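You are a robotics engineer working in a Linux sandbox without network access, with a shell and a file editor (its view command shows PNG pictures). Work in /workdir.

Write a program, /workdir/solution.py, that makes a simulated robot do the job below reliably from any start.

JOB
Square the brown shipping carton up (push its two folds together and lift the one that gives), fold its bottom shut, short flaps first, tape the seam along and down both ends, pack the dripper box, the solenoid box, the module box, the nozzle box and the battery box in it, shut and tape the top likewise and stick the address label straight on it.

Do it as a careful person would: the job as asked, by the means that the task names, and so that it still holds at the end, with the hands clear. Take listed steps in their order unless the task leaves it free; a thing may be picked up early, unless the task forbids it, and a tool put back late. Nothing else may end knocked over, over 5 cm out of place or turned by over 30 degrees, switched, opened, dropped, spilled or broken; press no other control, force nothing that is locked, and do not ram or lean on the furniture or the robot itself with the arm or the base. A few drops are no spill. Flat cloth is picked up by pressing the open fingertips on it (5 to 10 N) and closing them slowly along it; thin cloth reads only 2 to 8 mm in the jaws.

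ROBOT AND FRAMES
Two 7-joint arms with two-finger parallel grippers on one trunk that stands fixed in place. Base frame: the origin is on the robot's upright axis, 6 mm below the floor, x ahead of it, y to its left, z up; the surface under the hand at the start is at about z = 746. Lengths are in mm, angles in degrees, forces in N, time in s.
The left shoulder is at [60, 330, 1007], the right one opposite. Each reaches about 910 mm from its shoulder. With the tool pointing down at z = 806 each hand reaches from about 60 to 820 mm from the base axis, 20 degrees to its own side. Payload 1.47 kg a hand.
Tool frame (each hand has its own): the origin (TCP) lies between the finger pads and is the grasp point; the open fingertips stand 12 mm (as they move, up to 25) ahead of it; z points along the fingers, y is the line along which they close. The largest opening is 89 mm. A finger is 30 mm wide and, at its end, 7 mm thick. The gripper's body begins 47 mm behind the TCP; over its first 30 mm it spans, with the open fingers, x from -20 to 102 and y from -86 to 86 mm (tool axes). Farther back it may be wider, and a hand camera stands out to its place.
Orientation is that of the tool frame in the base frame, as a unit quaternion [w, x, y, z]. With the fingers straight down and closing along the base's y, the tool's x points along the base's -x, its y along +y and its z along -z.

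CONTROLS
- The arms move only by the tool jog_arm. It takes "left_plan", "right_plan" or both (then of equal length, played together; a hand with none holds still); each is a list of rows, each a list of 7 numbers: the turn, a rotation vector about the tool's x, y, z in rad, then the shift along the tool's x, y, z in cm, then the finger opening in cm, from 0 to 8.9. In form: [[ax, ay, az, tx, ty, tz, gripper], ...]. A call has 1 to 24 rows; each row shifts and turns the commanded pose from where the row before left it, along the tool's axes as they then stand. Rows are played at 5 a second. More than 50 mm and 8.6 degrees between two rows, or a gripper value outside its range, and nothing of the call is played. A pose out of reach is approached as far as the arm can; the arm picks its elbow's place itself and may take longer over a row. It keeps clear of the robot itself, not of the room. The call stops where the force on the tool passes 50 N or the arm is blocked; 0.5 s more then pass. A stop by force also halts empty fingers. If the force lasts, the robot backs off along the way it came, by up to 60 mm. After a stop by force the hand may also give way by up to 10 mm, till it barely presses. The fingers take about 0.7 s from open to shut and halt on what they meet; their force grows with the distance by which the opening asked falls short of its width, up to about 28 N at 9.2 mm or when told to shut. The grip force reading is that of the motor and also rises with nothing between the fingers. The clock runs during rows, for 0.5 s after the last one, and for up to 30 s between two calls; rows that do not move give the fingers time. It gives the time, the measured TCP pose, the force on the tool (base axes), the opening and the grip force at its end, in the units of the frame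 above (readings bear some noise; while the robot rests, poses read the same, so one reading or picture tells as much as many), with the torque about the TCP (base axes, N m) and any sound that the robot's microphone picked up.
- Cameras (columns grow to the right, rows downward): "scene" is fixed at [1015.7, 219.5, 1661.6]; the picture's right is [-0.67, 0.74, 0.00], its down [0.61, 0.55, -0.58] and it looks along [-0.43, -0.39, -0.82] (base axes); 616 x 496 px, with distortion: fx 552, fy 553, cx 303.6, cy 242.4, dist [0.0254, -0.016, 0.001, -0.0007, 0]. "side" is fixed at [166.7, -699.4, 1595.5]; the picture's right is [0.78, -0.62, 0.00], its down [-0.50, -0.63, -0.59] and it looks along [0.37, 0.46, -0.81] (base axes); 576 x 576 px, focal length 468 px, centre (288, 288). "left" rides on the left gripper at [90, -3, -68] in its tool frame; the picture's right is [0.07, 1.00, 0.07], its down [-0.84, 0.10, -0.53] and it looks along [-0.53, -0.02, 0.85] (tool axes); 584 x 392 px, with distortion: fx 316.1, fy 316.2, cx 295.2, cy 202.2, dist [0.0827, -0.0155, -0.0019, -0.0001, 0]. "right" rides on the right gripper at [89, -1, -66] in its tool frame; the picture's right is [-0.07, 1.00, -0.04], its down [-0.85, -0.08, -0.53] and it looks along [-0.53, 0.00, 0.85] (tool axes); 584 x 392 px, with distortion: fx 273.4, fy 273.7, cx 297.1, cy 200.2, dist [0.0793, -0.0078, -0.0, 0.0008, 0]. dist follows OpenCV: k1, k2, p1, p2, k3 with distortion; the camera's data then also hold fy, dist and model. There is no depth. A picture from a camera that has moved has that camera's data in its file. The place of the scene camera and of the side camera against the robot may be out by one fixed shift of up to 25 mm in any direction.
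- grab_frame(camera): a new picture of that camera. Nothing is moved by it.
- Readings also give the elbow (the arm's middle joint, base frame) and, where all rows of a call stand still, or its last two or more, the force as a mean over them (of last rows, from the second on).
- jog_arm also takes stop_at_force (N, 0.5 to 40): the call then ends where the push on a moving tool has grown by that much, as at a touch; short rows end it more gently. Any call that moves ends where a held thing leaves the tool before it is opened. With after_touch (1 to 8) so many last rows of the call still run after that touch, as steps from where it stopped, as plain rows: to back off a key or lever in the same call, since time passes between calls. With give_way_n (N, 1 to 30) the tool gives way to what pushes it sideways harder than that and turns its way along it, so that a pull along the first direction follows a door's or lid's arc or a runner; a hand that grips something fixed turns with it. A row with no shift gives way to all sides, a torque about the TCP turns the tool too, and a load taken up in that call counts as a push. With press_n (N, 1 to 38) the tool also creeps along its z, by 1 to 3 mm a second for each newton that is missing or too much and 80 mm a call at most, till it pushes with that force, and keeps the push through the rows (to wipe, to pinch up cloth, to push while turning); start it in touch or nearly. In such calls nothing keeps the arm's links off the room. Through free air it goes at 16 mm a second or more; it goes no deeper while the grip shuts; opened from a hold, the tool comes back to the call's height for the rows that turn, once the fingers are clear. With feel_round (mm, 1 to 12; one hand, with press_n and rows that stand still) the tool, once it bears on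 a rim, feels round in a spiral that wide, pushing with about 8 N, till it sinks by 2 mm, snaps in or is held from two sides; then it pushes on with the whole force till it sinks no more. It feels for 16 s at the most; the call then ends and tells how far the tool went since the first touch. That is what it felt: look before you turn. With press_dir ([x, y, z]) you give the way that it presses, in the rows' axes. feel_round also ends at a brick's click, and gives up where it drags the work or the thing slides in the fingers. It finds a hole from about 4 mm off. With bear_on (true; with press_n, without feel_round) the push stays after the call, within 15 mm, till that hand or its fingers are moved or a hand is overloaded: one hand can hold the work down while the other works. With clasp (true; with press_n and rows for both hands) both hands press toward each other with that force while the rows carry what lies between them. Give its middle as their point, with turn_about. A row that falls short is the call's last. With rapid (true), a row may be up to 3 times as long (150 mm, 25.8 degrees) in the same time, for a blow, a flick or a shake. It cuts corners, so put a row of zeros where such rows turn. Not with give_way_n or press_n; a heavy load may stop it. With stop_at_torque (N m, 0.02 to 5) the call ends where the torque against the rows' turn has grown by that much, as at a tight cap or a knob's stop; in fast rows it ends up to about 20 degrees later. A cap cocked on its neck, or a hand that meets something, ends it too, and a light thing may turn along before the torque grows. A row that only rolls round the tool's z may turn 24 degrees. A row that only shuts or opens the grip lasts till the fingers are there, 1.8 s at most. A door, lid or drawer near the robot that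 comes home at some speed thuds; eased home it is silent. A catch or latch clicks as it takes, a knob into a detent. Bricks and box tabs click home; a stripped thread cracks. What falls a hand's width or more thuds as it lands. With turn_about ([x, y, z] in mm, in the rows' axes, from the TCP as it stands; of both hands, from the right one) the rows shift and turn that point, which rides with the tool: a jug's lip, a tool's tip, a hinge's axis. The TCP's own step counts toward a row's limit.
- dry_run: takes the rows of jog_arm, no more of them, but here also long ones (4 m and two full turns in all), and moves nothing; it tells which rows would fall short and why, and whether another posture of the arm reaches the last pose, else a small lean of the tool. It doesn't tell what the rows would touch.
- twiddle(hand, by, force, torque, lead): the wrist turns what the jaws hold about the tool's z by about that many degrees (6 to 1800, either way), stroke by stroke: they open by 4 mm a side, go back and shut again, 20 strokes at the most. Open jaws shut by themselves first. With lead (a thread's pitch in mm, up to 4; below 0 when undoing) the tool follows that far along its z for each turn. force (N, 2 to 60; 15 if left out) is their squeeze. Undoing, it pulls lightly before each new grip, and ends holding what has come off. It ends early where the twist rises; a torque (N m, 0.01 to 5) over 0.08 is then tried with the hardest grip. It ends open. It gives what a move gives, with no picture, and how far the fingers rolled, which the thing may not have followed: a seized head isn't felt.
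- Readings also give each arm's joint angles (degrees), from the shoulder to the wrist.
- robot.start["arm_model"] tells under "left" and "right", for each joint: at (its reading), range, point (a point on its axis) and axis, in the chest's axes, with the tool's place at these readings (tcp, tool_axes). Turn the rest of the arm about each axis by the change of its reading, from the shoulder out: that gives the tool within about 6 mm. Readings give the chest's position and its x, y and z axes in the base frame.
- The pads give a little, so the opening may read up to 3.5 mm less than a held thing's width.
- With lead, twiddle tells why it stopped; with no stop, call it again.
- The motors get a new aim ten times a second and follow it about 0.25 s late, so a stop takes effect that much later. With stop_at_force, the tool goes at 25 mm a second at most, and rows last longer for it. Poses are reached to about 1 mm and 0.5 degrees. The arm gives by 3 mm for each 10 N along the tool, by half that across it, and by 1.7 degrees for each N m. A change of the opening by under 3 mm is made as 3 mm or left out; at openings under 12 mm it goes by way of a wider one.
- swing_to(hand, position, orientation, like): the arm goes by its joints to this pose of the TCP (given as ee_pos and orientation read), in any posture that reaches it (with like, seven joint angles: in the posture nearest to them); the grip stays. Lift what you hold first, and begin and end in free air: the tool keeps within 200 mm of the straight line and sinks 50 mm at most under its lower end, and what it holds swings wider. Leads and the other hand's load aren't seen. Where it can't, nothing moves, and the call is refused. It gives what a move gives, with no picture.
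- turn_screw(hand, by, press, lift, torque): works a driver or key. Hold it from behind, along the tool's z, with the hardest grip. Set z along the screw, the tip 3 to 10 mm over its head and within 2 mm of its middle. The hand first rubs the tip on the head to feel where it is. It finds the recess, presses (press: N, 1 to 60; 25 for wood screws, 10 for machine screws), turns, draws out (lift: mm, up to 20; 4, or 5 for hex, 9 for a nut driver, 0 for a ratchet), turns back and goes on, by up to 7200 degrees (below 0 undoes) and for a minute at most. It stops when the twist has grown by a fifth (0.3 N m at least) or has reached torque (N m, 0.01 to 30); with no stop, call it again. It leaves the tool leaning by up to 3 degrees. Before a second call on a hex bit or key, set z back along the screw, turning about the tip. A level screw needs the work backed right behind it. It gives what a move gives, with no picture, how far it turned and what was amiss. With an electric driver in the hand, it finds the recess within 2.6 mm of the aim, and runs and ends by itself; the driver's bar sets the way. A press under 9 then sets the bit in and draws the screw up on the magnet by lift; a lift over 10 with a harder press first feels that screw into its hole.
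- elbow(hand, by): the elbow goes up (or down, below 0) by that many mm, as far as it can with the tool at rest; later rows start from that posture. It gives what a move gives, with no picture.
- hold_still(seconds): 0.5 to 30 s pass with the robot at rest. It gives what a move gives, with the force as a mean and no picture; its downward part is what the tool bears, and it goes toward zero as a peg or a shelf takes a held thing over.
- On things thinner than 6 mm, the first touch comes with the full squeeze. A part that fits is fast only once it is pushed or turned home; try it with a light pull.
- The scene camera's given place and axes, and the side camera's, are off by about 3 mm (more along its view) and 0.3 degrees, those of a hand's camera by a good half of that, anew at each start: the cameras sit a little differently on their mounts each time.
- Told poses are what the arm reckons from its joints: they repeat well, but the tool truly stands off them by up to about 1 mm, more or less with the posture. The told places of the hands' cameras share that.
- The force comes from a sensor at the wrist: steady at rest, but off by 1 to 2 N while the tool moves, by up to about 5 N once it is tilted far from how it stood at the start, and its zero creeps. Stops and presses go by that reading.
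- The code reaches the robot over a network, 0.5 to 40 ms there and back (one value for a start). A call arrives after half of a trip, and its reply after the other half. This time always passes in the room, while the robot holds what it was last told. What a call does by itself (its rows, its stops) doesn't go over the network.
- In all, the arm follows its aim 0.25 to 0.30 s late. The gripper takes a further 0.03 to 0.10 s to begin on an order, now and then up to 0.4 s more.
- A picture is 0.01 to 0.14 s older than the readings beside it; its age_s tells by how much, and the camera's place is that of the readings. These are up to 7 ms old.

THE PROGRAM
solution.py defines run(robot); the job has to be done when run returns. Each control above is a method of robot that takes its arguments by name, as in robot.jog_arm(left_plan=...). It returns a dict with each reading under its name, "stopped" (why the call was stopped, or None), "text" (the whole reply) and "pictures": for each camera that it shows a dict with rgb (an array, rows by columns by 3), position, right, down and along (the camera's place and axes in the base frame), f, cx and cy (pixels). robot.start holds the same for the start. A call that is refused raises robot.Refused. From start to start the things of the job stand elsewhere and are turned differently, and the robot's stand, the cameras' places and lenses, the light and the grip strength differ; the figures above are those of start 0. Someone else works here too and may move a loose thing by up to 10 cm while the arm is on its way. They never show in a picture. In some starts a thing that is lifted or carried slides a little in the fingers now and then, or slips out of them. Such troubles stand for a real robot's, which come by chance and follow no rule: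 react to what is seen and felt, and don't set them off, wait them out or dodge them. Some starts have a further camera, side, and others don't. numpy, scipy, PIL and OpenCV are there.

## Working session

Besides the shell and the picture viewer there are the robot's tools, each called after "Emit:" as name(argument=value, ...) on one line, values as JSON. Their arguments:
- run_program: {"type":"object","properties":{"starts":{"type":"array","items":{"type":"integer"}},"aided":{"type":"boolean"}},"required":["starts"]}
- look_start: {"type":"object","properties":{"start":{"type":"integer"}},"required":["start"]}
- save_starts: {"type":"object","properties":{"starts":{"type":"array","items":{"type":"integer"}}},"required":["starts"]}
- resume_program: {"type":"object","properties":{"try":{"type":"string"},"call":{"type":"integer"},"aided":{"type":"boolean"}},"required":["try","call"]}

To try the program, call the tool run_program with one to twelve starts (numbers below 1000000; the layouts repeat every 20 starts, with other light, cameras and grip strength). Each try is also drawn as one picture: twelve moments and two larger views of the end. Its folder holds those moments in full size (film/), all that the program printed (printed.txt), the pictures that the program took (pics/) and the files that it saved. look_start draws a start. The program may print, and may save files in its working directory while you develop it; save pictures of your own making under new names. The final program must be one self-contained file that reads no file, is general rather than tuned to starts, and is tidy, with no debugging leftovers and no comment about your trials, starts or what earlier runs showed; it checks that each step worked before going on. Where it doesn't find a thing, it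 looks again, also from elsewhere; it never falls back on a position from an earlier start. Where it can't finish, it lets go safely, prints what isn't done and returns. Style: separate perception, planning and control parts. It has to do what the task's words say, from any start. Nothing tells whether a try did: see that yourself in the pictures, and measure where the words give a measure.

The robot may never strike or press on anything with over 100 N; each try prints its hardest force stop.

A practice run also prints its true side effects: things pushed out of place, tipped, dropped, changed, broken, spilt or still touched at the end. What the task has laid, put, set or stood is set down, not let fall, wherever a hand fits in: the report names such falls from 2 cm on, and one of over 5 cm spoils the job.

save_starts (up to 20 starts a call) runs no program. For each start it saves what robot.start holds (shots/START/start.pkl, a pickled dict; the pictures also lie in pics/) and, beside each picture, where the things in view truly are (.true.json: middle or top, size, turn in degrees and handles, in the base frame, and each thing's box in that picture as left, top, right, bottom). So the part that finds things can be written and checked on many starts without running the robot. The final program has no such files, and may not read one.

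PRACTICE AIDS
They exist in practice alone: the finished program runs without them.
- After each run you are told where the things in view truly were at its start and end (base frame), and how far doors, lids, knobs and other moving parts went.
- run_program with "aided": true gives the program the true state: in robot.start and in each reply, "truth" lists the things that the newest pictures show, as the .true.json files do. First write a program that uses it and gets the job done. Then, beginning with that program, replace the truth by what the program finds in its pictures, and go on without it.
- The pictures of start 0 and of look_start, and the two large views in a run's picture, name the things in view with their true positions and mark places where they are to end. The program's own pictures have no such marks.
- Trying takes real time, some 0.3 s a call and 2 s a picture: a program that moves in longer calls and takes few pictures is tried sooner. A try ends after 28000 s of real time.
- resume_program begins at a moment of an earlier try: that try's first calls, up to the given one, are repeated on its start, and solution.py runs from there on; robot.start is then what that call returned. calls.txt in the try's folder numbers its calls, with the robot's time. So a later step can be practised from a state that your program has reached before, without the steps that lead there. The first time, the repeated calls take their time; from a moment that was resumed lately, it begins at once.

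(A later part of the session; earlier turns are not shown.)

Emit:
run_program(starts=[54,55,56,57], aided=true)

```text
start 54: the program ran to its end; ended at 822 s after 470 calls; force stops 0; side effects: none; picture: runs/057_start54/film.png
truly, at the start (base frame, mm): brown shipping carton middle [420.0, -149.0, 748.0], turned -71.0 degrees; dripper box middle [375.0, 227.0, 765.0], turned 88.0 degrees; brown shipping carton inside top [383.0, -162.0, 840.0], turned -71.0 degrees; solenoid box middle [579.0, 202.0, 767.0], turned -136.0 degrees; module box middle [621.0, -51.0, 762.0], turned -101.0 degrees; nozzle box middle [380.0, 68.0, 760.0], turned 11.0 degrees; battery box middle [520.0, 55.0, 757.0], turned 84.0 degrees; address label middle [686.0, 91.0, 822.0], turned -99.0 degrees; brown shipping carton back top flap middle [566.0, -289.0, 758.0], turned to 0.0 degrees (shut 90.0, open 0.0); brown shipping carton back wall middle [480.0, -319.0, 758.0], turned to 178.0 degrees (shut 90.0, open 0.0); brown shipping carton right top flap middle [569.0, -309.0, 751.0], turned to -0.0 degrees (shut 90.0, open 0.0); brown shipping carton front top flap middle [506.0, -119.0, 748.0], turned to 0.0 degrees (shut 90.0, open 0.0); brown shipping carton left top flap middle [496.0, -101.0, 755.0], turned to 0.0 degrees (shut 90.0, open 0.0); brown shipping carton left wall middle [414.0, -130.0, 755.0], turned to 2.0 degrees (shut 90.0, open 0.0); brown shipping carton back bottom flap middle [394.0, -349.0, 758.0], turned to 0.0 degrees (shut 90.0, open 0.0); brown shipping carton right bottom flap middle [404.0, -367.0, 751.0], turned to -0.0 degrees (shut 90.0, open 0.0)
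truly, at the end (base frame, mm): brown shipping carton middle [556.0, -172.0, 794.0], turned -74.0 degrees; dripper box middle [503.0, -119.0, 772.0], turned -74.0 degrees; brown shipping carton inside top [468.0, -196.0, 754.0], turned -74.0 degrees; solenoid box middle [430.0, -143.0, 774.0], turned 106.0 degrees; nozzle box middle [469.0, -212.0, 767.0], turned 106.0 degrees; battery box middle [469.0, -203.0, 790.0], turned 105.0 degrees; address label middle [428.0, -207.0, 841.0], turned -164.0 degrees; brown shipping carton left top flap middle [450.0, -132.0, 836.0], turned to 89.9 degrees (shut 90.0, open 0.0); brown shipping carton back top flap middle [423.0, -208.0, 839.0], turned to 90.2 degrees (shut 90.0, open 0.0); brown shipping carton front top flap middle [512.0, -184.0, 839.0], turned to 90.2 degrees (shut 90.0, open 0.0); brown shipping carton right top flap middle [486.0, -260.0, 836.0], turned to 89.9 degrees (shut 90.0, open 0.0); brown shipping carton left wall middle [438.0, -88.0, 794.0], turned to 90.1 degrees (shut 90.0, open 0.0); brown shipping carton back wall middle [379.0, -221.0, 794.0], turned to 89.9 degrees (shut 90.0, open 0.0); brown shipping carton left bottom flap middle [450.0, -132.0, 752.0], turned to 89.7 degrees (shut 90.0, open 0.0); brown shipping carton back bottom flap middle [423.0, -208.0, 748.0], turned to 90.0 degrees (shut 90.0, open 0.0); brown shipping carton right wall middle [498.0, -304.0, 794.0], turned to 90.1 degrees (shut 90.0, open 0.0)
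truly, parts that move: brown shipping carton back top flap turns from 90 (shut) to 0 (open) degrees: 0 at the start, 0 to 90.3 on the way, 90.2 at the end; brown shipping carton back wall turns from 90 (shut) to 0 (open) degrees: 178 at the start, 45 to 178 on the way, 89.9 at the end; brown shipping carton right top flap turns from 90 (shut) to 0 (open) degrees: -0 at the start, -0.5 to 98.4 on the way, 89.9 at the end; brown shipping carton front top flap turns from 90 (shut) to 0 (open) degrees: 0 at the start, -1.1 to 90.3 on the way, 90.2 at the end; brown shipping carton left top flap turns from 90 (shut) to 0 (open) degrees: 0 at the start, 0 to 98.8 on the way, 89.9 at the end; brown shipping carton left wall turns from 90 (shut) to 0 (open) degrees: 2 at the start, 2 to 135 on the way, 90.1 at the end; brown shipping carton back bottom flap turns from 90 (shut) to 0 (open) degrees: 0 at the start, -1.1 to 90.3 on the way, 90 at the end; brown shipping carton right bottom flap turns from 90 (shut) to 0 (open) degrees: -0 at the start, -0.1 to 116.6 on the way, 89.7 at the end
#13 survey ben; #16 swing posture off by 15
  fit tube [0.81] [-11.9   8.4] [ 2.6 -4.9]
#33 square car;   chose place to work  25 ([450.0, -165.0], -80) 1s
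  fit open [0.71, 0.71] [0.5 3. ] [-1.4 -1.1]
#50 stand cart; #92 fold botto; #134 {'heard': 'snap'}
#151 tape botto;   chose room to turn t 16 ([465.0, -195.0], -75) 4s
  fit open [0.78] [-1.2  6.2] [0.4 0.9]
#187 turn carto; #212 pack dripp; #231 pack solen;   chose room for the m 12 [] 0s
#260 pack modul; #272 {'stopped': 'stopped in row 4 (right hand): the held thing left the tool; the commanded pose is now the measured one', 'heard': 'thud'}
  #272 slid [ -0.7  -1.  109.9]
trying again: the nozzle has slipped out of the fingers
#294 pack nozzl; #316 pack batte; #355 fold top s; #397 {'heard': 'snap, rip'}
#404 {'heard': 'snap'}
#421 tape top; #468 stick labe; #470 end, real 941s cpu 37s

start 55: the program ran to its end; ended at 817 s after 481 calls; force stops 0; side effects: pk label is still touched; picture: runs/057_start55/film.png
truly, at the start (base frame, mm): brown shipping carton middle [447.0, -174.0, 738.0], turned 2.0 degrees; dripper box middle [413.0, 84.0, 757.0], turned 156.0 degrees; brown shipping carton inside top [448.0, -214.0, 830.0], turned 2.0 degrees; solenoid box middle [473.0, 228.0, 759.0], turned -168.0 degrees; module box middle [511.0, 67.0, 754.0], turned 76.0 degrees; nozzle box middle [583.0, 127.0, 752.0], turned -28.0 degrees; battery box middle [586.0, 27.0, 748.0], turned -177.0 degrees; address label middle [720.0, 68.0, 812.0], turned -116.0 degrees; brown shipping carton left wall middle [427.0, -175.0, 745.0], turned to 2.0 degrees (shut 90.0, open 0.0); brown shipping carton left bottom flap middle [430.0, -262.0, 745.0], turned to 0.0 degrees (shut 90.0, open 0.0); brown shipping carton front bottom flap middle [450.0, -266.0, 738.0], turned to 0.0 degrees (shut 90.0, open 0.0); brown shipping carton left top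 flap middle [423.0, -88.0, 745.0], turned to 0.0 degrees (shut 90.0, open 0.0); brown shipping carton front top flap middle [443.0, -83.0, 738.0], turned to 0.0 degrees (shut 90.0, open 0.0); brown shipping carton back wall middle [626.0, -168.0, 748.0], turned to 178.0 degrees (shut 90.0, open 0.0); brown shipping carton back bottom flap middle [630.0, -259.0, 748.0], turned to 0.0 degrees (shut 90.0, open 0.0); brown shipping carton back top flap middle [623.0, -77.0, 748.0], turned to 0.0 degrees (shut 90.0, open 0.0)
truly, at the end (base frame, mm): brown shipping carton middle [572.0, -189.0, 784.0], turned -85.0 degrees; dripper box middle [530.0, -133.0, 764.0], turned -85.0 degrees; brown shipping carton inside top [480.0, -196.0, 744.0], turned -85.0 degrees; solenoid box middle [544.0, -256.0, 766.0], turned -88.0 degrees; module box middle [453.0, -135.0, 761.0], turned -84.0 degrees; nozzle box middle [478.0, -220.0, 759.0], turned -85.0 degrees; battery box middle [480.0, -223.0, 785.0], turned -84.0 degrees; address label middle [442.0, -224.0, 958.0], turned -174.0 degrees; brown shipping carton back top flap middle [434.0, -203.0, 829.0], turned to 90.2 degrees (shut 90.0, open 0.0); brown shipping carton left top flap middle [475.0, -132.0, 826.0], turned to 90.0 degrees (shut 90.0, open 0.0); brown shipping carton front top flap middle [526.0, -193.0, 829.0], turned to 90.3 degrees (shut 90.0, open 0.0); brown shipping carton right top flap middle [485.0, -264.0, 826.0], turned to 90.0 degrees (shut 90.0, open 0.0); brown shipping carton back wall middle [389.0, -207.0, 784.0], turned to 91.0 degrees (shut 90.0, open 0.0); brown shipping carton right wall middle [489.0, -309.0, 784.0], turned to 89.0 degrees (shut 90.0, open 0.0); brown shipping carton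 left wall middle [471.0, -86.0, 784.0], turned to 89.0 degrees (shut 90.0, open 0.0); brown shipping carton back bottom flap middle [434.0, -203.0, 738.0], turned to 90.0 degrees (shut 90.0, open 0.0)
truly, parts that move: brown shipping carton left wall turns from 90 (shut) to 0 (open) degrees: 2 at the start, 2 to 135 on the way, 89 at the end; brown shipping carton left bottom flap turns from 90 (shut) to 0 (open) degrees: 0 at the start, 0 to 115.7 on the way, 89.7 at the end; brown shipping carton front bottom flap turns from 90 (shut) to 0 (open) degrees: 0 at the start, 0 to 90.3 on the way, 90 at the end; brown shipping carton left top flap turns from 90 (shut) to 0 (open) degrees: 0 at the start, 0 to 97.1 on the way, 90 at the end; brown shipping carton front top flap turns from 90 (shut) to 0 (open) degrees: 0 at the start, -0.5 to 90.3 on the way, 90.3 at the end; brown shipping carton back wall turns from 90 (shut) to 0 (open) degrees: 178 at the start, 45 to 178 on the way, 91 at the end; brown shipping carton back bottom flap turns from 90 (shut) to 0 (open) degrees: 0 at the start, -0.4 to 90.3 on the way, 90 at the end; brown shipping carton back top flap turns from 90 (shut) to 0 (open) degrees: 0 at the start, 0 to 90.3 on the way, 90.2 at the end
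#13 survey ben;   chose room to square 24 ([477.0, -212.0], -68) 1s
  fit tube [0.82] [4.8 0.4] [-1.9 -5.6]
#58 square car;   chose place to work  22 ([480.0, -165.0], -80) 0s
  fit open [0.76] [1.4 4.7] [0.2 1.5]
#78 stand cart; #78 NOWAY left approach_both _approach_both 1 now [-14.  25.  31. 112.  54.  80. 116.] 55.0
why left 54 [ 96.  17. -65.  92.  24.  75. -52.] self 142 {'other': (54, 7, 19, 6, 8)} slack 71 J 4 jump 4 bend 92 lost 0 / 15
  fit shut [0.76] [ 0.  -4.1] [-0.2  1.3]
#120 fold botto; #165 {'heard': 'snap'}
#187 tape botto;   chose room to turn t 19 ([480.0, -195.0], -85) 3s
#197 {'stopped': 'stopped in row 3 (left hand): the held thing left the tool; the commanded pose is now the measured one'}
  fit open [0.72] [2.6 1.1] [-0.6 -0.8]
#222 turn carto; #240 {'stopped': 'stopped in row 4 (left hand): the held thing left the tool; the commanded pose is now the measured one'}
  #240 slid [ 12.9   1.8 108. ]
trying again: the dripper has slipped out of the fingers
  fit open [0.73] [0.5 0.3] [-0.2 -1. ]
#262 pack dripp;   fit open [0.73] [-3.4  1.6] [ 0.2 -0.9]
#284 pack solen;   chose room for the m 13 [] 0s
  fit open [0.72] [ 3.2 -1.6] [-0. -1.]
#303 pack modul; #330 pack nozzl;   close battery 2159 [-4.5  0.6] -3
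  chose room for the b 11 [] 0s
#354 pack batte; #393 fold top s; #447 {'heard': 'snap'}
#469 tape top; EXC stick_label:2271 > reach:1738 > _approach:2414 > approach:1717 > move:1645 > check:1618 Failed('the label has slipped out of the fingers') #479
#481 end, real 899s cpu 34s

start 56: the program ran to its end; ended at 477 s after 260 calls; force stops 0; side effects: none; picture: runs/057_start56/film.png
truly, at the start (base frame, mm): brown shipping carton middle [498.0, 73.0, 738.0], turned -96.0 degrees; dripper box middle [722.0, 221.0, 756.0], turned -41.0 degrees; brown shipping carton inside top [459.0, 77.0, 830.0], turned -96.0 degrees; solenoid box middle [326.0, 317.0, 758.0], turned -10.0 degrees; module box middle [300.0, 423.0, 753.0], turned 23.0 degrees; nozzle box middle [335.0, 224.0, 751.0], turned 76.0 degrees; battery box middle [548.0, 241.0, 747.0], turned 17.0 degrees; address label middle [627.0, 381.0, 811.0], turned -47.0 degrees; brown shipping carton left wall middle [500.0, 93.0, 745.0], turned to 2.0 degrees (shut 90.0, open 0.0); brown shipping carton left bottom flap middle [413.0, 102.0, 745.0], turned to 0.0 degrees (shut 90.0, open 0.0); brown shipping carton front bottom flap middle [408.0, 83.0, 738.0], turned to 0.0 degrees (shut 90.0, open 0.0); brown shipping carton back wall middle [480.0, -106.0, 748.0], turned to 178.0 degrees (shut 90.0, open 0.0); brown shipping carton back bottom flap middle [389.0, -96.0, 748.0], turned to 0.0 degrees (shut 90.0, open 0.0); brown shipping carton left top flap middle [587.0, 85.0, 745.0], turned to 0.0 degrees (shut 90.0, open 0.0); brown shipping carton right wall middle [478.0, -126.0, 741.0], turned to 2.0 degrees (shut 90.0, open 0.0); brown shipping carton front top flap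 middle [589.0, 64.0, 738.0], turned to 0.0 degrees (shut 90.0, open 0.0)
truly, at the end (base frame, mm): dripper box middle [724.0, 223.0, 756.0], turned -41.0 degrees; brown shipping carton inside top [400.0, -120.0, 830.0], turned -80.0 degrees; solenoid box middle [326.0, 317.0, 758.0], turned -10.0 degrees; module box middle [300.0, 423.0, 753.0], turned 23.0 degrees; nozzle box middle [335.0, 224.0, 751.0], turned 76.0 degrees; battery box middle [548.0, 241.0, 747.0], turned 17.0 degrees; address label middle [627.0, 381.0, 811.0], turned -47.0 degrees; label feeder middle [646.0, 399.0, 774.0], turned -47.0 degrees; leaflet middle [938.0, 102.0, 869.0], turned -78.0 degrees; brown shipping carton left top flap middle [506.0, 13.0, 830.0], turned to 1.5 degrees (shut 90.0, open 0.0); brown shipping carton right wall middle [458.0, -221.0, 830.0], turned to 91.3 degrees (shut 90.0, open 0.0); brown shipping carton back top flap middle [528.0, -93.0, 920.0], turned to 1.6 degrees (shut 90.0, open 0.0); brown shipping carton left wall middle [420.0, -1.0, 830.0], turned to 91.3 degrees (shut 90.0, open 0.0); brown shipping carton right bottom flap middle [409.0, -183.0, 829.0], turned to 89.9 degrees (shut 90.0, open 0.0); brown shipping carton back wall middle [438.0, -109.0, 922.0], turned to 88.7 degrees (shut 90.0, open 0.0); brown shipping carton right top flap middle [544.0, -205.0, 830.0], turned to 1.5 degrees (shut 90.0, open 0.0)
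truly, parts that move: brown shipping carton left wall turns from 90 (shut) to 0 (open) degrees: 2 at the start, 2 to 135 on the way, 91.3 at the end; brown shipping carton left bottom flap turns from 90 (shut) to 0 (open) degrees: 0 at the start, 0 to 116.7 on the way, 89.9 at the end; brown shipping carton front bottom flap turns from 90 (shut) to 0 (open) degrees: 0 at the start, 0 to 90.3 on the way, 90.2 at the end; brown shipping carton back wall turns from 90 (shut) to 0 (open) degrees: 178 at the start, 45 to 178 on the way, 88.7 at the end; brown shipping carton back bottom flap turns from 90 (shut) to 0 (open) degrees: 0 at the start, -1.2 to 90.3 on the way, 90.2 at the end; brown shipping carton left top flap turns from 90 (shut) to 0 (open) degrees: 0 at the start, -0.1 to 2.7 on the way, 1.5 at the end; brown shipping carton right wall turns from 90 (shut) to 0 (open) degrees: 2 at the start, 2 to 135 on the way, 91.3 at the end; brown shipping carton front top flap turns from 90 (shut) to 0 (open) degrees: 0 at the start, 0 to 1 on the way, 1 at the end
#26 survey ben;   fit tube [0.84] [ 2.3 -7.1] [-0.9 -4.4]
#44 square car;   chose place to work  20 ([465.0, -120.0], -80) 0s
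  fit open [0.81] [1.3 5. ] [-0.3 -1.6]
#56 stand cart; #97 fold botto; #143 {'heard': 'snap'}
#163 tape botto;   chose room to turn t 17 ([465.0, -105.0], -80) 1s
#177 {'stopped': 'stopped in row 3 (right hand): the held thing left the tool; the commanded pose is now the measured one'}
#190 {'stopped': 'stopped in row 4 (left hand): the held thing left the tool; the commanded pose is now the measured one'}
  fit open [0.63, 0.63] [ 0.9 20.1] [-0.1 -0.2]
#198 turn carto; trying again: the dripper does not come to stand where it should
  fit open [0.69, 0.69] [-0.6 -5.6] [3.2 4.2]
trying again: the dripper does not come to stand where it should
  fit open [0.69, 0.69] [ 0.8 -0.5] [-0.   3.3]
trying again: the dripper does not come to stand where it should
  fit open [0.65, 0.65] [-0.9  1.5] [-1.   1.6]
trying again: the dripper does not come to stand where it should
  fit open [0.66, 0.66] [-1.7 -0.9] [1.2 5.5]
EXC pack:2238 > insist:1963 > bring_in:2232 > set_down:1969 Failed('the dripper does not come to stand where it should') #251
#260 end, real 470s cpu 56s

start 57: the program ran to its end; ended at 893 s after 524 calls; force stops 0; side effects: none; picture: runs/057_start57/film.png
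truly, at the start (base frame, mm): brown shipping carton middle [410.0, -217.0, 741.0], turned -103.0 degrees; dripper box middle [539.0, 188.0, 760.0], turned -71.0 degrees; brown shipping carton inside top [371.0, -208.0, 833.0], turned -103.0 degrees; solenoid box middle [340.0, 163.0, 762.0], turned 16.0 degrees; module box middle [361.0, -55.0, 757.0], turned 180.0 degrees; nozzle box middle [294.0, 18.0, 755.0], turned -109.0 degrees; battery box middle [498.0, 56.0, 750.0], turned 124.0 degrees; address label middle [620.0, 25.0, 814.0], turned -97.0 degrees; leaflet middle [794.0, -368.0, 872.0], turned -97.0 degrees; brown shipping carton front top flap middle [499.0, -238.0, 741.0], turned to 0.0 degrees (shut 90.0, open 0.0); brown shipping carton left top flap middle [500.0, -218.0, 748.0], turned to 0.0 degrees (shut 90.0, open 0.0); brown shipping carton back top flap middle [457.0, -413.0, 751.0], turned to 0.0 degrees (shut 90.0, open 0.0); label feeder middle [645.0, 22.0, 777.0], turned -97.0 degrees; brown shipping carton left wall middle [415.0, -198.0, 748.0], turned to 2.0 degrees (shut 90.0, open 0.0); brown shipping carton back wall middle [369.0, -392.0, 751.0], turned to 178.0 degrees (shut 90.0, open 0.0); brown shipping carton left bottom flap middle [330.0, -178.0, 748.0], turned to 0.0 degrees (shut 90.0, open 0.0)
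truly, at the end (base frame, mm): brown shipping carton middle [543.0, -189.0, 787.0], turned -75.0 degrees; dripper box middle [491.0, -139.0, 767.0], turned 107.0 degrees; brown shipping carton inside top [455.0, -213.0, 747.0], turned -75.0 degrees; solenoid box middle [413.0, -157.0, 769.0], turned -74.0 degrees; module box middle [519.0, -262.0, 764.0], turned 109.0 degrees; nozzle box middle [447.0, -238.0, 762.0], turned -75.0 degrees; battery box middle [451.0, -238.0, 788.0], turned 105.0 degrees; address label middle [413.0, -223.0, 834.0], turned -165.0 degrees; brown shipping carton left top flap middle [436.0, -149.0, 829.0], turned to 89.9 degrees (shut 90.0, open 0.0); brown shipping carton back top flap middle [409.0, -224.0, 832.0], turned to 90.2 degrees (shut 90.0, open 0.0); brown shipping carton front top flap middle [499.0, -201.0, 832.0], turned to 90.2 degrees (shut 90.0, open 0.0); brown shipping carton right top flap middle [472.0, -276.0, 829.0], turned to 89.9 degrees (shut 90.0, open 0.0); brown shipping carton left wall middle [424.0, -105.0, 787.0], turned to 90.6 degrees (shut 90.0, open 0.0); brown shipping carton back wall middle [365.0, -236.0, 787.0], turned to 89.4 degrees (shut 90.0, open 0.0); brown shipping carton left bottom flap middle [436.0, -149.0, 745.0], turned to 89.7 degrees (shut 90.0, open 0.0); brown shipping carton back bottom flap middle [409.0, -224.0, 741.0], turned to 90.0 degrees (shut 90.0, open 0.0)
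truly, parts that move: brown shipping carton front top flap turns from 90 (shut) to 0 (open) degrees: 0 at the start, -1.2 to 90.3 on the way, 90.2 at the end; brown shipping carton left top flap turns from 90 (shut) to 0 (open) degrees: 0 at the start, 0 to 97.2 on the way, 89.9 at the end; brown shipping carton back top flap turns from 90 (shut) to 0 (open) degrees: 0 at the start, -0.1 to 90.3 on the way, 90.2 at the end; brown shipping carton left wall turns from 90 (shut) to 0 (open) degrees: 2 at the start, 2 to 135 on the way, 90.6 at the end; brown shipping carton back wall turns from 90 (shut) to 0 (open) degrees: 178 at the start, 45 to 178 on the way, 89.4 at the end; brown shipping carton left bottom flap turns from 90 (shut) to 0 (open) degrees: 0 at the start, 0 to 114.7 on the way, 89.7 at the end; brown shipping carton front bottom flap turns from 90 (shut) to 0 (open) degrees: 0 at the start, 0 to 90.3 on the way, 90 at the end; brown shipping carton back bottom flap turns from 90 (shut) to 0 (open) degrees: 0 at the start, -1.2 to 90.3 on the way, 90 at the end
#25 survey ben;   fit tube [0.8] [-2.2 -3.1] [-0.8 -5.1]
#47 square car;   chose place to work  22 ([480.0, -210.0], -80) 1s
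  fit open [0.74] [-0.7  8.5] [1.8 2.2]
#66 stand cart; #66 NOWAY left approach_both _approach_both 1 now [ 38.  17. -20. 113.  67.  79. 106.] 53.0
why left 48 [  0.  23.  56.  84. -15.  74. -22.] self 132 {'other': (48, 7, 19, 6, 8)} slack 75 J 4 jump 5 bend 84 lost 0 / 15
  fit shut [0.79] [ 2.4 -8.3] [-2.1 -0.7]
#109 fold botto; #149 {'heard': 'snap, rip'}
#155 {'heard': 'snap'}
#172 tape botto;   chose room to turn t 17 ([450.0, -210.0], -75) 3s
  fit open [0.77] [2.4 5.5] [0.9 1.7]
#208 turn carto;   close dripper 2761 [0.7 4.9] 1
#233 pack dripp; #252 pack solen;   chose way to get hol 14 [] 0s
  close module 2957 [-4.6  1. ] 2
  chose room for the m 13 [] 0s
#293 pack modul; #315 pack nozzl;   close battery 0 [-164.4   18.3] 44
trying again: the battery box has been moved
#352 pack batte;   fit shut [0.8] [-0.2 -4.4] [-0.4  0.8]
#394 fold top s; #444 {'heard': 'snap'}
#447 swing posture off by 16
#464 tape top; #522 stick labe; #524 end, real 1047s cpu 63s
```

View /workdir/runs/057_start54/film.png

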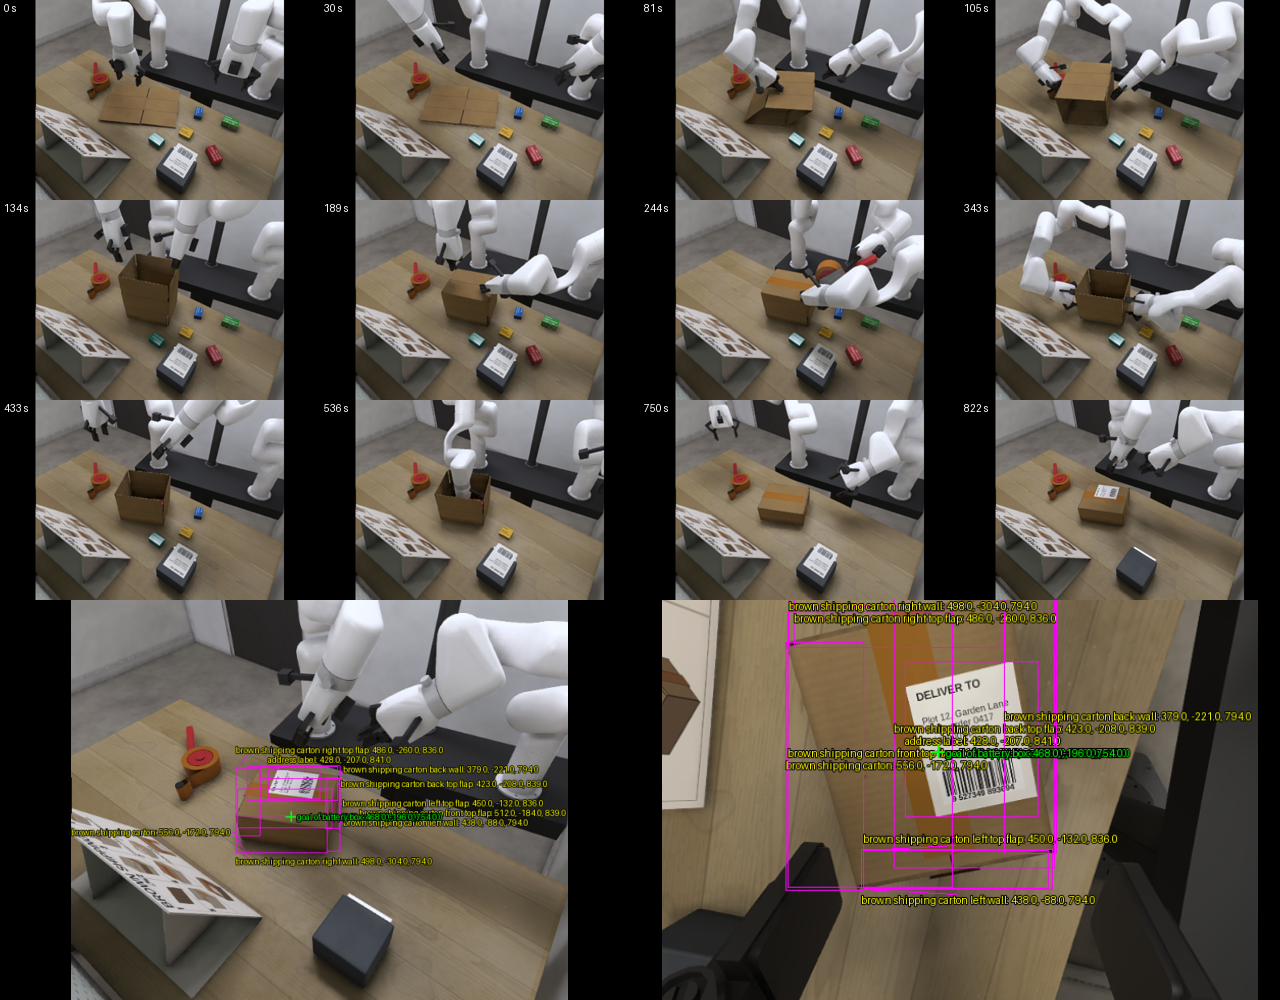

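```bash
cd /workdir && cat parts/60_job.py
```

```text
# ======================================================================================
# THE JOB
# ======================================================================================

class Job:
    """The steps of the job. Each looks first, acts, and checks what came of it."""

    def __init__(self, hands):
        self.hands, self.scene = hands, Scene(hands.planner)
        self.lookout = Lookout(hands, self.scene)
        self.unloaded, self.gun_home = {}, None

    def steps(self):
        return [("survey the bench", self.lookout.survey), ("square the carton", self.square),
                ("stand the carton up", self.stand_up), ("fold the bottom shut", partial(self.fold, 120, 3)),
                ("tape the bottom", self.tape), ("turn the carton over", self.turn_over),
                *[(f"pack the {name} box", partial(self.pack, name)) for name in BOX_SIZES],
                ("fold the top shut", partial(self.fold, 104, 9)), ("tape the top", self.tape),
                ("stick the label on", self.stick_label)]

    def clear_hands(self, hands=(LEFT, RIGHT)):
        for hand in hands:
            self.hands.withdraw(hand, self.scene.level + 270)

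    def insist(self, action, mend=None, hands=(LEFT, RIGHT), tries=3):
        """Do something; if it fails, take the hands clear, mend what has to be mended, and begin it anew."""
        for _ in range(tries - 1):
            try:
                return action()
            except Failed as trouble:
                print(f"trying again: {trouble}")
                self.clear_hands(hands)
                if mend:
                    mend()
        return action()

    def set_down(self, hand, pose, touch=3, early=30):
        """Lower a held thing to a pose, or till it stands a little `early`, and let go of it."""
        hands = self.hands
        if not hands.move({hand: shifted(pose, -Z * 14)}, step=10, touch=touch) or hands.pose(hand).p[2] > pose.p[2] + early:
            raise Failed(f"the {hands.loads[hand].name} does not come to stand where it should")
        hands.unload(hand)
        hands.grip(hand, pose.g)

    def put_on_bench(self, hand, pose, touch=3):
        self.hands.reach(hand, [from_above(pose)], NEAR_THINGS)
        self.set_down(hand, pose, touch, 90)
        self.hands.move({hand: from_above(pose)[0]})

    def put_back(self, hand):
        name, source, grasp = self.hands.loads[hand]
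        home = self.gun_home if name == "gun" else source
        self.put_on_bench(hand, source.relative_to(grasp).carrier(home.centre, home.R, max(grasp.g + 10, 56)), 7)

    def let_go(self):
        """Put back whatever is still held, and take the hands clear."""
        self.clear_hands()
        for hand in list(self.hands.loads):
            with contextlib.suppress(Failed):
                self.put_back(hand)

    def press_along(self, paths, force, travel, step):
        """Bear down at the start of paths, given by hand, and keep that depth along them."""
        hands = self.hands
        for hand in paths:
            hands.bear(hand, -Z, force, self.unloaded[hand], travel)
        hands.move({hand: [shifted(pose, hands.aim[hand].p - path[0].p) for pose in path[1:]]
                    for hand, path in paths.items()}, step=step)

    def tare(self, *hands):
        self.unloaded.update({hand: self.hands.force(hand) for hand in hands})

    def check_clasp(self, carton):
        if min((self.hands.force(hand) - self.unloaded[hand]) @ carton.R[:, 0] * OUTWARD[hand] for hand in OTHER) < 3.5:
            raise Failed("the hands have no hold of the carton")

    # ---- erecting and turning the carton ----

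    def drag(self, flat):
        (reach, slide, leave), goal = self.scene.dragging(flat)
        self.hands.approach_both(whole([reach, slide, leave]), NEAR_THINGS)
        self.hands.play(reach)
        self.tare(LEFT, RIGHT)
        self.press_along(slide.paths, 8, 20, slide.step)
        self.hands.play(leave)
        self.scene.obstacles["carton"] = goal
        self.hands.park(LEFT)

    def open_up(self):
        hands, scene = self.hands, self.scene
        for drags_left in (3, 2, 1, 0):
            flat = self.lookout.flat_carton()
            margin, plan = scene.squaring(flat)
            if margin > 2 * drags_left:
                break
            if not drags_left:
                raise Failed("the carton does not come to lie where it can be squared")
            self.drag(flat)
        stages, tube = plan
        hands.approach_both(whole(stages), NEAR_THINGS)
        if hands.play(*stages[:2]):
            raise Failed("a finger has met something beside the fold")
        self.tare(LEFT, RIGHT)
        hands.play(stages[2])
        self.check_clasp(flat)
        hands.play(*stages[3:-1])
        hands.wait(14)
        hands.play(stages[-1])
        scene.note_carton(tube)
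        if abs(self.lookout.carton(LEFT, "tube")[1]) > 14:
            raise Failed("the carton does not stay square")

    def square(self):
        self.insist(self.open_up)

    def tip(self, goal, turn):
        hands, start = self.hands, self.scene.carton
        stages = chosen([self.scene.tipping(start, goal, turn)], "room to clasp the carton")
        reach, squeeze, carry, land, release, leave = stages
        hands.approach_both(whole(stages), NEAR_THINGS)
        if hands.play(reach):
            raise Failed("a hand has met something beside the carton")
        self.tare(LEFT, RIGHT)
        hands.play(squeeze)
        self.check_clasp(start)
        hands.play(carry, land)
        hands.move({hand: shifted(hands.aim[hand], goal.R[:, 0] * OUTWARD[hand] * 6) for hand in OTHER}, step=3)
        hands.play(release, leave)
        self.scene.note_carton(goal)

    def tip_from(self, state, goal, turn):
        self.insist(partial(self.tip, goal, turn), partial(self.lookout.carton, LEFT, state))

    def stand_up(self):
        self.tip_from("tube", self.scene.standing_place(), 90)
        self.lookout.carton(RIGHT, "open")

    def turn_over(self):
        lying, upright, turn = self.scene.turning()
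        self.tip_from("taped", lying, turn)
        self.insist(partial(self.tip, upright, turn))
        self.hands.park(RIGHT)
        self.lookout.carton(LEFT, "open")

    # ---- shutting and taping ----

    def lead_flaps(self, paths, upright=True):
        """From above, lead flaps along paths, given by hand; bear down on the edges of those that stand upright."""
        hands = self.hands
        self.tare(*paths)
        hands.move({hand: path[1] for hand, path in paths.items()}, step=8)
        if upright:
            self.press_along({hand: path[1:6] for hand, path in paths.items()}, 12, 7, 9)
        hands.move({hand: path[6 if upright else 2:] for hand, path in paths.items()}, step=9)

    def fold_short(self, crease_angle, crease_time):
        hands, flaps = self.hands, Flaps(self.scene.carton)
        paths = {hand: flaps.short(hand, crease_angle) for hand in OTHER}
        hands.approach_both(paths, NEAR_CARTON)
        self.lead_flaps(paths)
        hands.wait(crease_time)
        hands.move({hand: flaps.off_short(hand, crease_angle) for hand in OTHER})

    def fold_long(self, upright=True):
        """Fold the long flaps over the short ones. The left hand is left holding them."""
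        hands, flaps, touched = self.hands, Flaps(self.scene.carton), (*NEAR_CARTON, LEFT, RIGHT)
        hands.approach(LEFT, [flaps.left_path()], touched, self.scene.taping(flaps.carton)[1])
        over, high, low, down = (flaps.across_short(above) for above in (135, 60, 15, -7))
        hands.approach(RIGHT, [[over, down, over] + flaps.near()], touched, hands.bulk(LEFT, flaps.far()))
        if upright:
            hands.move({RIGHT: shifted(down, Z * 65)})
            hands.move({RIGHT: down}, step=10)
        self.lead_flaps({LEFT: flaps.far()[:-3]}, upright)
        if upright:
            hands.move({RIGHT: [low, high, over]}, step=25)
        hands.move({LEFT: flaps.far()[-3:]}, step=9)
        hands.bear(LEFT, -Z, 12, self.unloaded[LEFT], 20)

        hands.move({RIGHT: flaps.near()[0]})
        self.lead_flaps({RIGHT: flaps.near()}, upright)
        hands.bear(RIGHT, -Z, 10, self.unloaded[RIGHT], 14)
        hands.move({LEFT: flaps.to_seam()}, step=15)
        hands.bear(LEFT, -Z, 13, self.unloaded[LEFT], 22)
        hands.shift(RIGHT, Z * 70 + flaps.u * 40)
        self.scene.note_carton(flaps.carton, shut=True)
        self.lookout.carton(RIGHT, "shut")

    def fold(self, crease_angle, crease_time):
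        self.insist(partial(self.fold_short, crease_angle, crease_time), partial(self.lookout.carton, RIGHT, "open"))
        self.fold_long()

    def take_gun(self):
        hands = self.hands
        gun = self.lookout.gun()
        grasps = gun_grasps(gun)
        grasp = grasps[hands.approach(RIGHT, [from_above(pose) for pose in grasps], ("gun", "bench"))]
        if hands.move({RIGHT: grasp}, step=10, touch=8):
            raise Failed("the fingers have come down on the tape gun")
        if norm(gun_offset(hands.look(RIGHT), gun)) > 14:
            raise Failed("the tape gun has been moved")
        if not 12 < hands.grip(RIGHT, 0) < 32:
            hands.grip(RIGHT, grasp.g)
            raise Failed("the fingers have missed the tape gun")
        hands.load(RIGHT, "gun", gun_balls(gun_as_held()))
        self.gun_home = self.gun_home or gun
        hands.shift(RIGHT, Z * 12, step=3)
        hands.shift(RIGHT, Z * 100, step=25)

    def present_gun(self):
        """Bring the gun to the start of its run, and return that run for the gun as it sits in the fingers."""
        hands, carton, held = self.hands, self.scene.carton, gun_as_held()
        if RIGHT not in hands.loads:
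            self.take_gun()
        hands.approach(RIGHT, [TapeRun(carton, held).path()], (*NEAR_CARTON, LEFT), hands.bulk(LEFT, [Flaps(carton).on_corner(0)]))
        _, gun, grasp = hands.loads[RIGHT]
        held, play = gun.relative_to(grasp), GUN_REST - math.degrees(math.acos(-grasp.R[2, 2]))
        along, _, droop = gun_offset(hands.look(RIGHT), held.carried_by(hands.pose(RIGHT)))
        if abs(along) > 14 or droop > play + 5:
            self.put_back(RIGHT)
            raise Failed("the tape gun has slid in the fingers")
        return TapeRun(carton, drooped(held, along, 0, play if droop > 0.3 * play else 1))

    def return_gun(self):
        if RIGHT in self.hands.loads:
            self.put_back(RIGHT)
        gun = self.lookout.gun()
        if self.gun_home and (norm(gun.centre - self.gun_home.centre) > 30 or angle_between(gun.R, self.gun_home.R) > 18):
            self.take_gun()
            raise Failed("the tape gun is not back in its place")
        self.gun_home = None

    def lay_tape(self):
        hands, flaps = self.hands, Flaps(self.scene.carton)
        way = self.insist(self.present_gun, hands=[RIGHT], tries=4)
        hands.bear(LEFT, -Z, 20, self.unloaded[LEFT], 16)

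        hands.move({RIGHT: way.lead_in()}, step=25)
        self.tare(RIGHT)
        hands.bear(RIGHT, way.ahead, 6.5, self.unloaded[RIGHT], 32)
        hands.move({RIGHT: way.climb(way.place(hands.aim[RIGHT])[0])}, step=6)
        hands.bear(RIGHT, -Z, 7, self.unloaded[RIGHT], 10)
        top = way.place(hands.aim[RIGHT])[1]
        hands.move({RIGHT: way.first_half(top)}, step=8)

        hands.move({LEFT: flaps.to_corner()}, step=18)
        hands.bear(LEFT, -Z, 20, self.unloaded[LEFT], 26)
        hands.move({RIGHT: way.second_half(top)}, step=7)
        hands.bear(RIGHT, -way.ahead, 6.5, hands.force(RIGHT), 32)
        hands.move({RIGHT: way.descent(way.place(hands.aim[RIGHT])[0])}, step=6)
        hands.move({RIGHT: way.cut()}, step=20)
        hands.move({LEFT: flaps.on_corner(90)})

        self.insist(self.return_gun)
        if not self.lookout.tape_holds():
            raise Failed("the tape does not lie along the seam and down both ends")

    def hold_shut_again(self):
        self.insist(self.return_gun)
        self.fold_long(upright=False)

    def tape(self):
        self.insist(self.lay_tape, self.hold_shut_again)

    # ---- packing ----

    def lift_box(self, name, hand, grasp):
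        hands, box = self.hands, self.scene.obstacles[name]
        hands.reach(hand, [from_above(grasp)], NEAR_THINGS)
        hands.move({hand: shifted(grasp, Z * 50)})
        if hands.move({hand: grasp}, step=10, touch=6):
            raise Failed(f"the fingers have come down on something at the {name} box")
        if not box_lies_at(hands.look(hand), name, box):
            raise Failed(f"the {name} box has been moved")
        held = box.relative_to(grasp)
        if not hands.grip_gently(hand, 2 * np.abs(held.R[1]) @ held.half):
            hands.grip(hand, grasp.g)
            raise Failed(f"the fingers have missed the {name} box")
        hands.load(hand, name, np.array([[*held.at(side * held.half[0] / 2, 0, 0), 34] for side in (-1, 1)]))
        hands.shift(hand, Z * 10, step=5)
        hands.shift(hand, Z * 100, step=30)

    def take_box(self, name):
        """Lift a box with a grip that suits packing; one that lies awkwardly is first moved to a better place."""
        scene = self.scene
        box = self.lookout.box(name)
        holds = scene.packing_holds(box)
        if first_good(scene.packing_grips(name, box, holds), 10)[0] < 3:
            hand, grasp, pose = scene.relay(name, box, holds)
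            self.lift_box(name, hand, grasp)
            self.put_on_bench(hand, pose)
            box = self.lookout.box(name)
        self.lift_box(name, *chosen(scene.packing_grips(name, box, holds), f"way to take the {name} box", 10))

    def bring_in(self, name):
        """Set a box into the carton, unless it has slipped into it."""
        hands, scene = self.hands, self.scene
        if hands.loads:
            self.lookout.packed(next(iter(hands.loads)), scene.packed)
        elif not scene.in_carton(scene.obstacles[name]):
            self.take_box(name)
        for hand, (_, box, grasp) in list(hands.loads.items()):
            overhead, pose = chosen([scene.setting(hand, box.relative_to(grasp))], f"room for the {name} box in the carton")
            hands.reach(hand, [[overhead, pose]], NEAR_CARTON)
            self.set_down(hand, pose)
            hands.shift(hand, Z * 42, step=10)
            hands.move({hand: overhead})

    def pack(self, name):
        hands, scene = self.hands, self.scene
        self.insist(partial(self.bring_in, name), tries=5)
        del scene.obstacles[name]
        nearest = min(OTHER, key=lambda hand: norm(hands.pose(hand).p - scene.carton.centre))
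        self.insist(partial(self.lookout.packed, nearest, [name]))

    # ---- labelling ----

    def take_label(self):
        hands, label = self.hands, self.lookout.label()
        back = -label.R[:, 0]
        paths = ranked(self.scene.label_paths(self.scene.carton))
        _, before, grasp = paths[hands.reach(LEFT, paths, NEAR_LABEL)]
        hands.move({LEFT: before})
        if hands.move({LEFT: grasp}, step=10, touch=6):
            hands.move({LEFT: before})
            raise Failed("the fingers have met the label feeder")
        hands.grip(LEFT, 0)
        hands.load(LEFT, "label", np.array([(x, 0, z, 32) for x in (-25, 25) for z in (45, 95)]))
        hands.shift(LEFT, (back + Z) * 30, step=4)
        hands.shift(LEFT, back * 20 + Z * 90, step=15)
        if share([hands.look(LEFT)], "white", Block(label.at(10, 0, 0), label.R, vec(30, 40, 0)).points(8)) > 0.4:
            hands.unload(LEFT)
            raise Failed("the label has stayed on the feeder")

    def press_label(self, way, along, across=0):
        self.hands.move({RIGHT: [shifted(self.hands.aim[RIGHT], Z * 12), way.pressing(along, across, 12), way.pressing(along, across)]}, step=15)
        self.hands.bear(RIGHT, -Z, 9, self.unloaded[RIGHT], 12)

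    def stick_label(self):
        hands, scene = self.hands, self.scene
        self.insist(self.take_label, hands=[LEFT])
        flip = np.sign(hands.loads[LEFT].grasp.R[2, 1])
        ways = [Labelling(scene.carton, side, flip) for side in (-1, 1)]
        way = ways[hands.reach(LEFT, [way.path() for way in ways], NEAR_CARTON)]
        hands.approach(RIGHT, [[way.pressing(120, 0, 70), way.pressing(38), way.pressing(-38)]],
                       (*NEAR_CARTON, LEFT), hands.bulk(LEFT, way.laying()))
        self.tare(RIGHT)
        hands.move({LEFT: way.laying()}, step=8)
        self.press_label(way, 38)
        self.press_label(way, 10)
        hands.unload(LEFT)
        hands.move({LEFT: way.leaving()}, step=8)
        for along, across in ((-38, 0), (-38, 30), (0, 30), (38, 30), (38, -30), (0, -30), (-38, -30)):
            self.press_label(way, along, across)
        hands.shift(RIGHT, Z * 90)
        if not label_lies_at(self.lookout.picture(RIGHT, way.place.centre, 280), way.place):
            raise Failed("the label does not lie straight on the carton")
```

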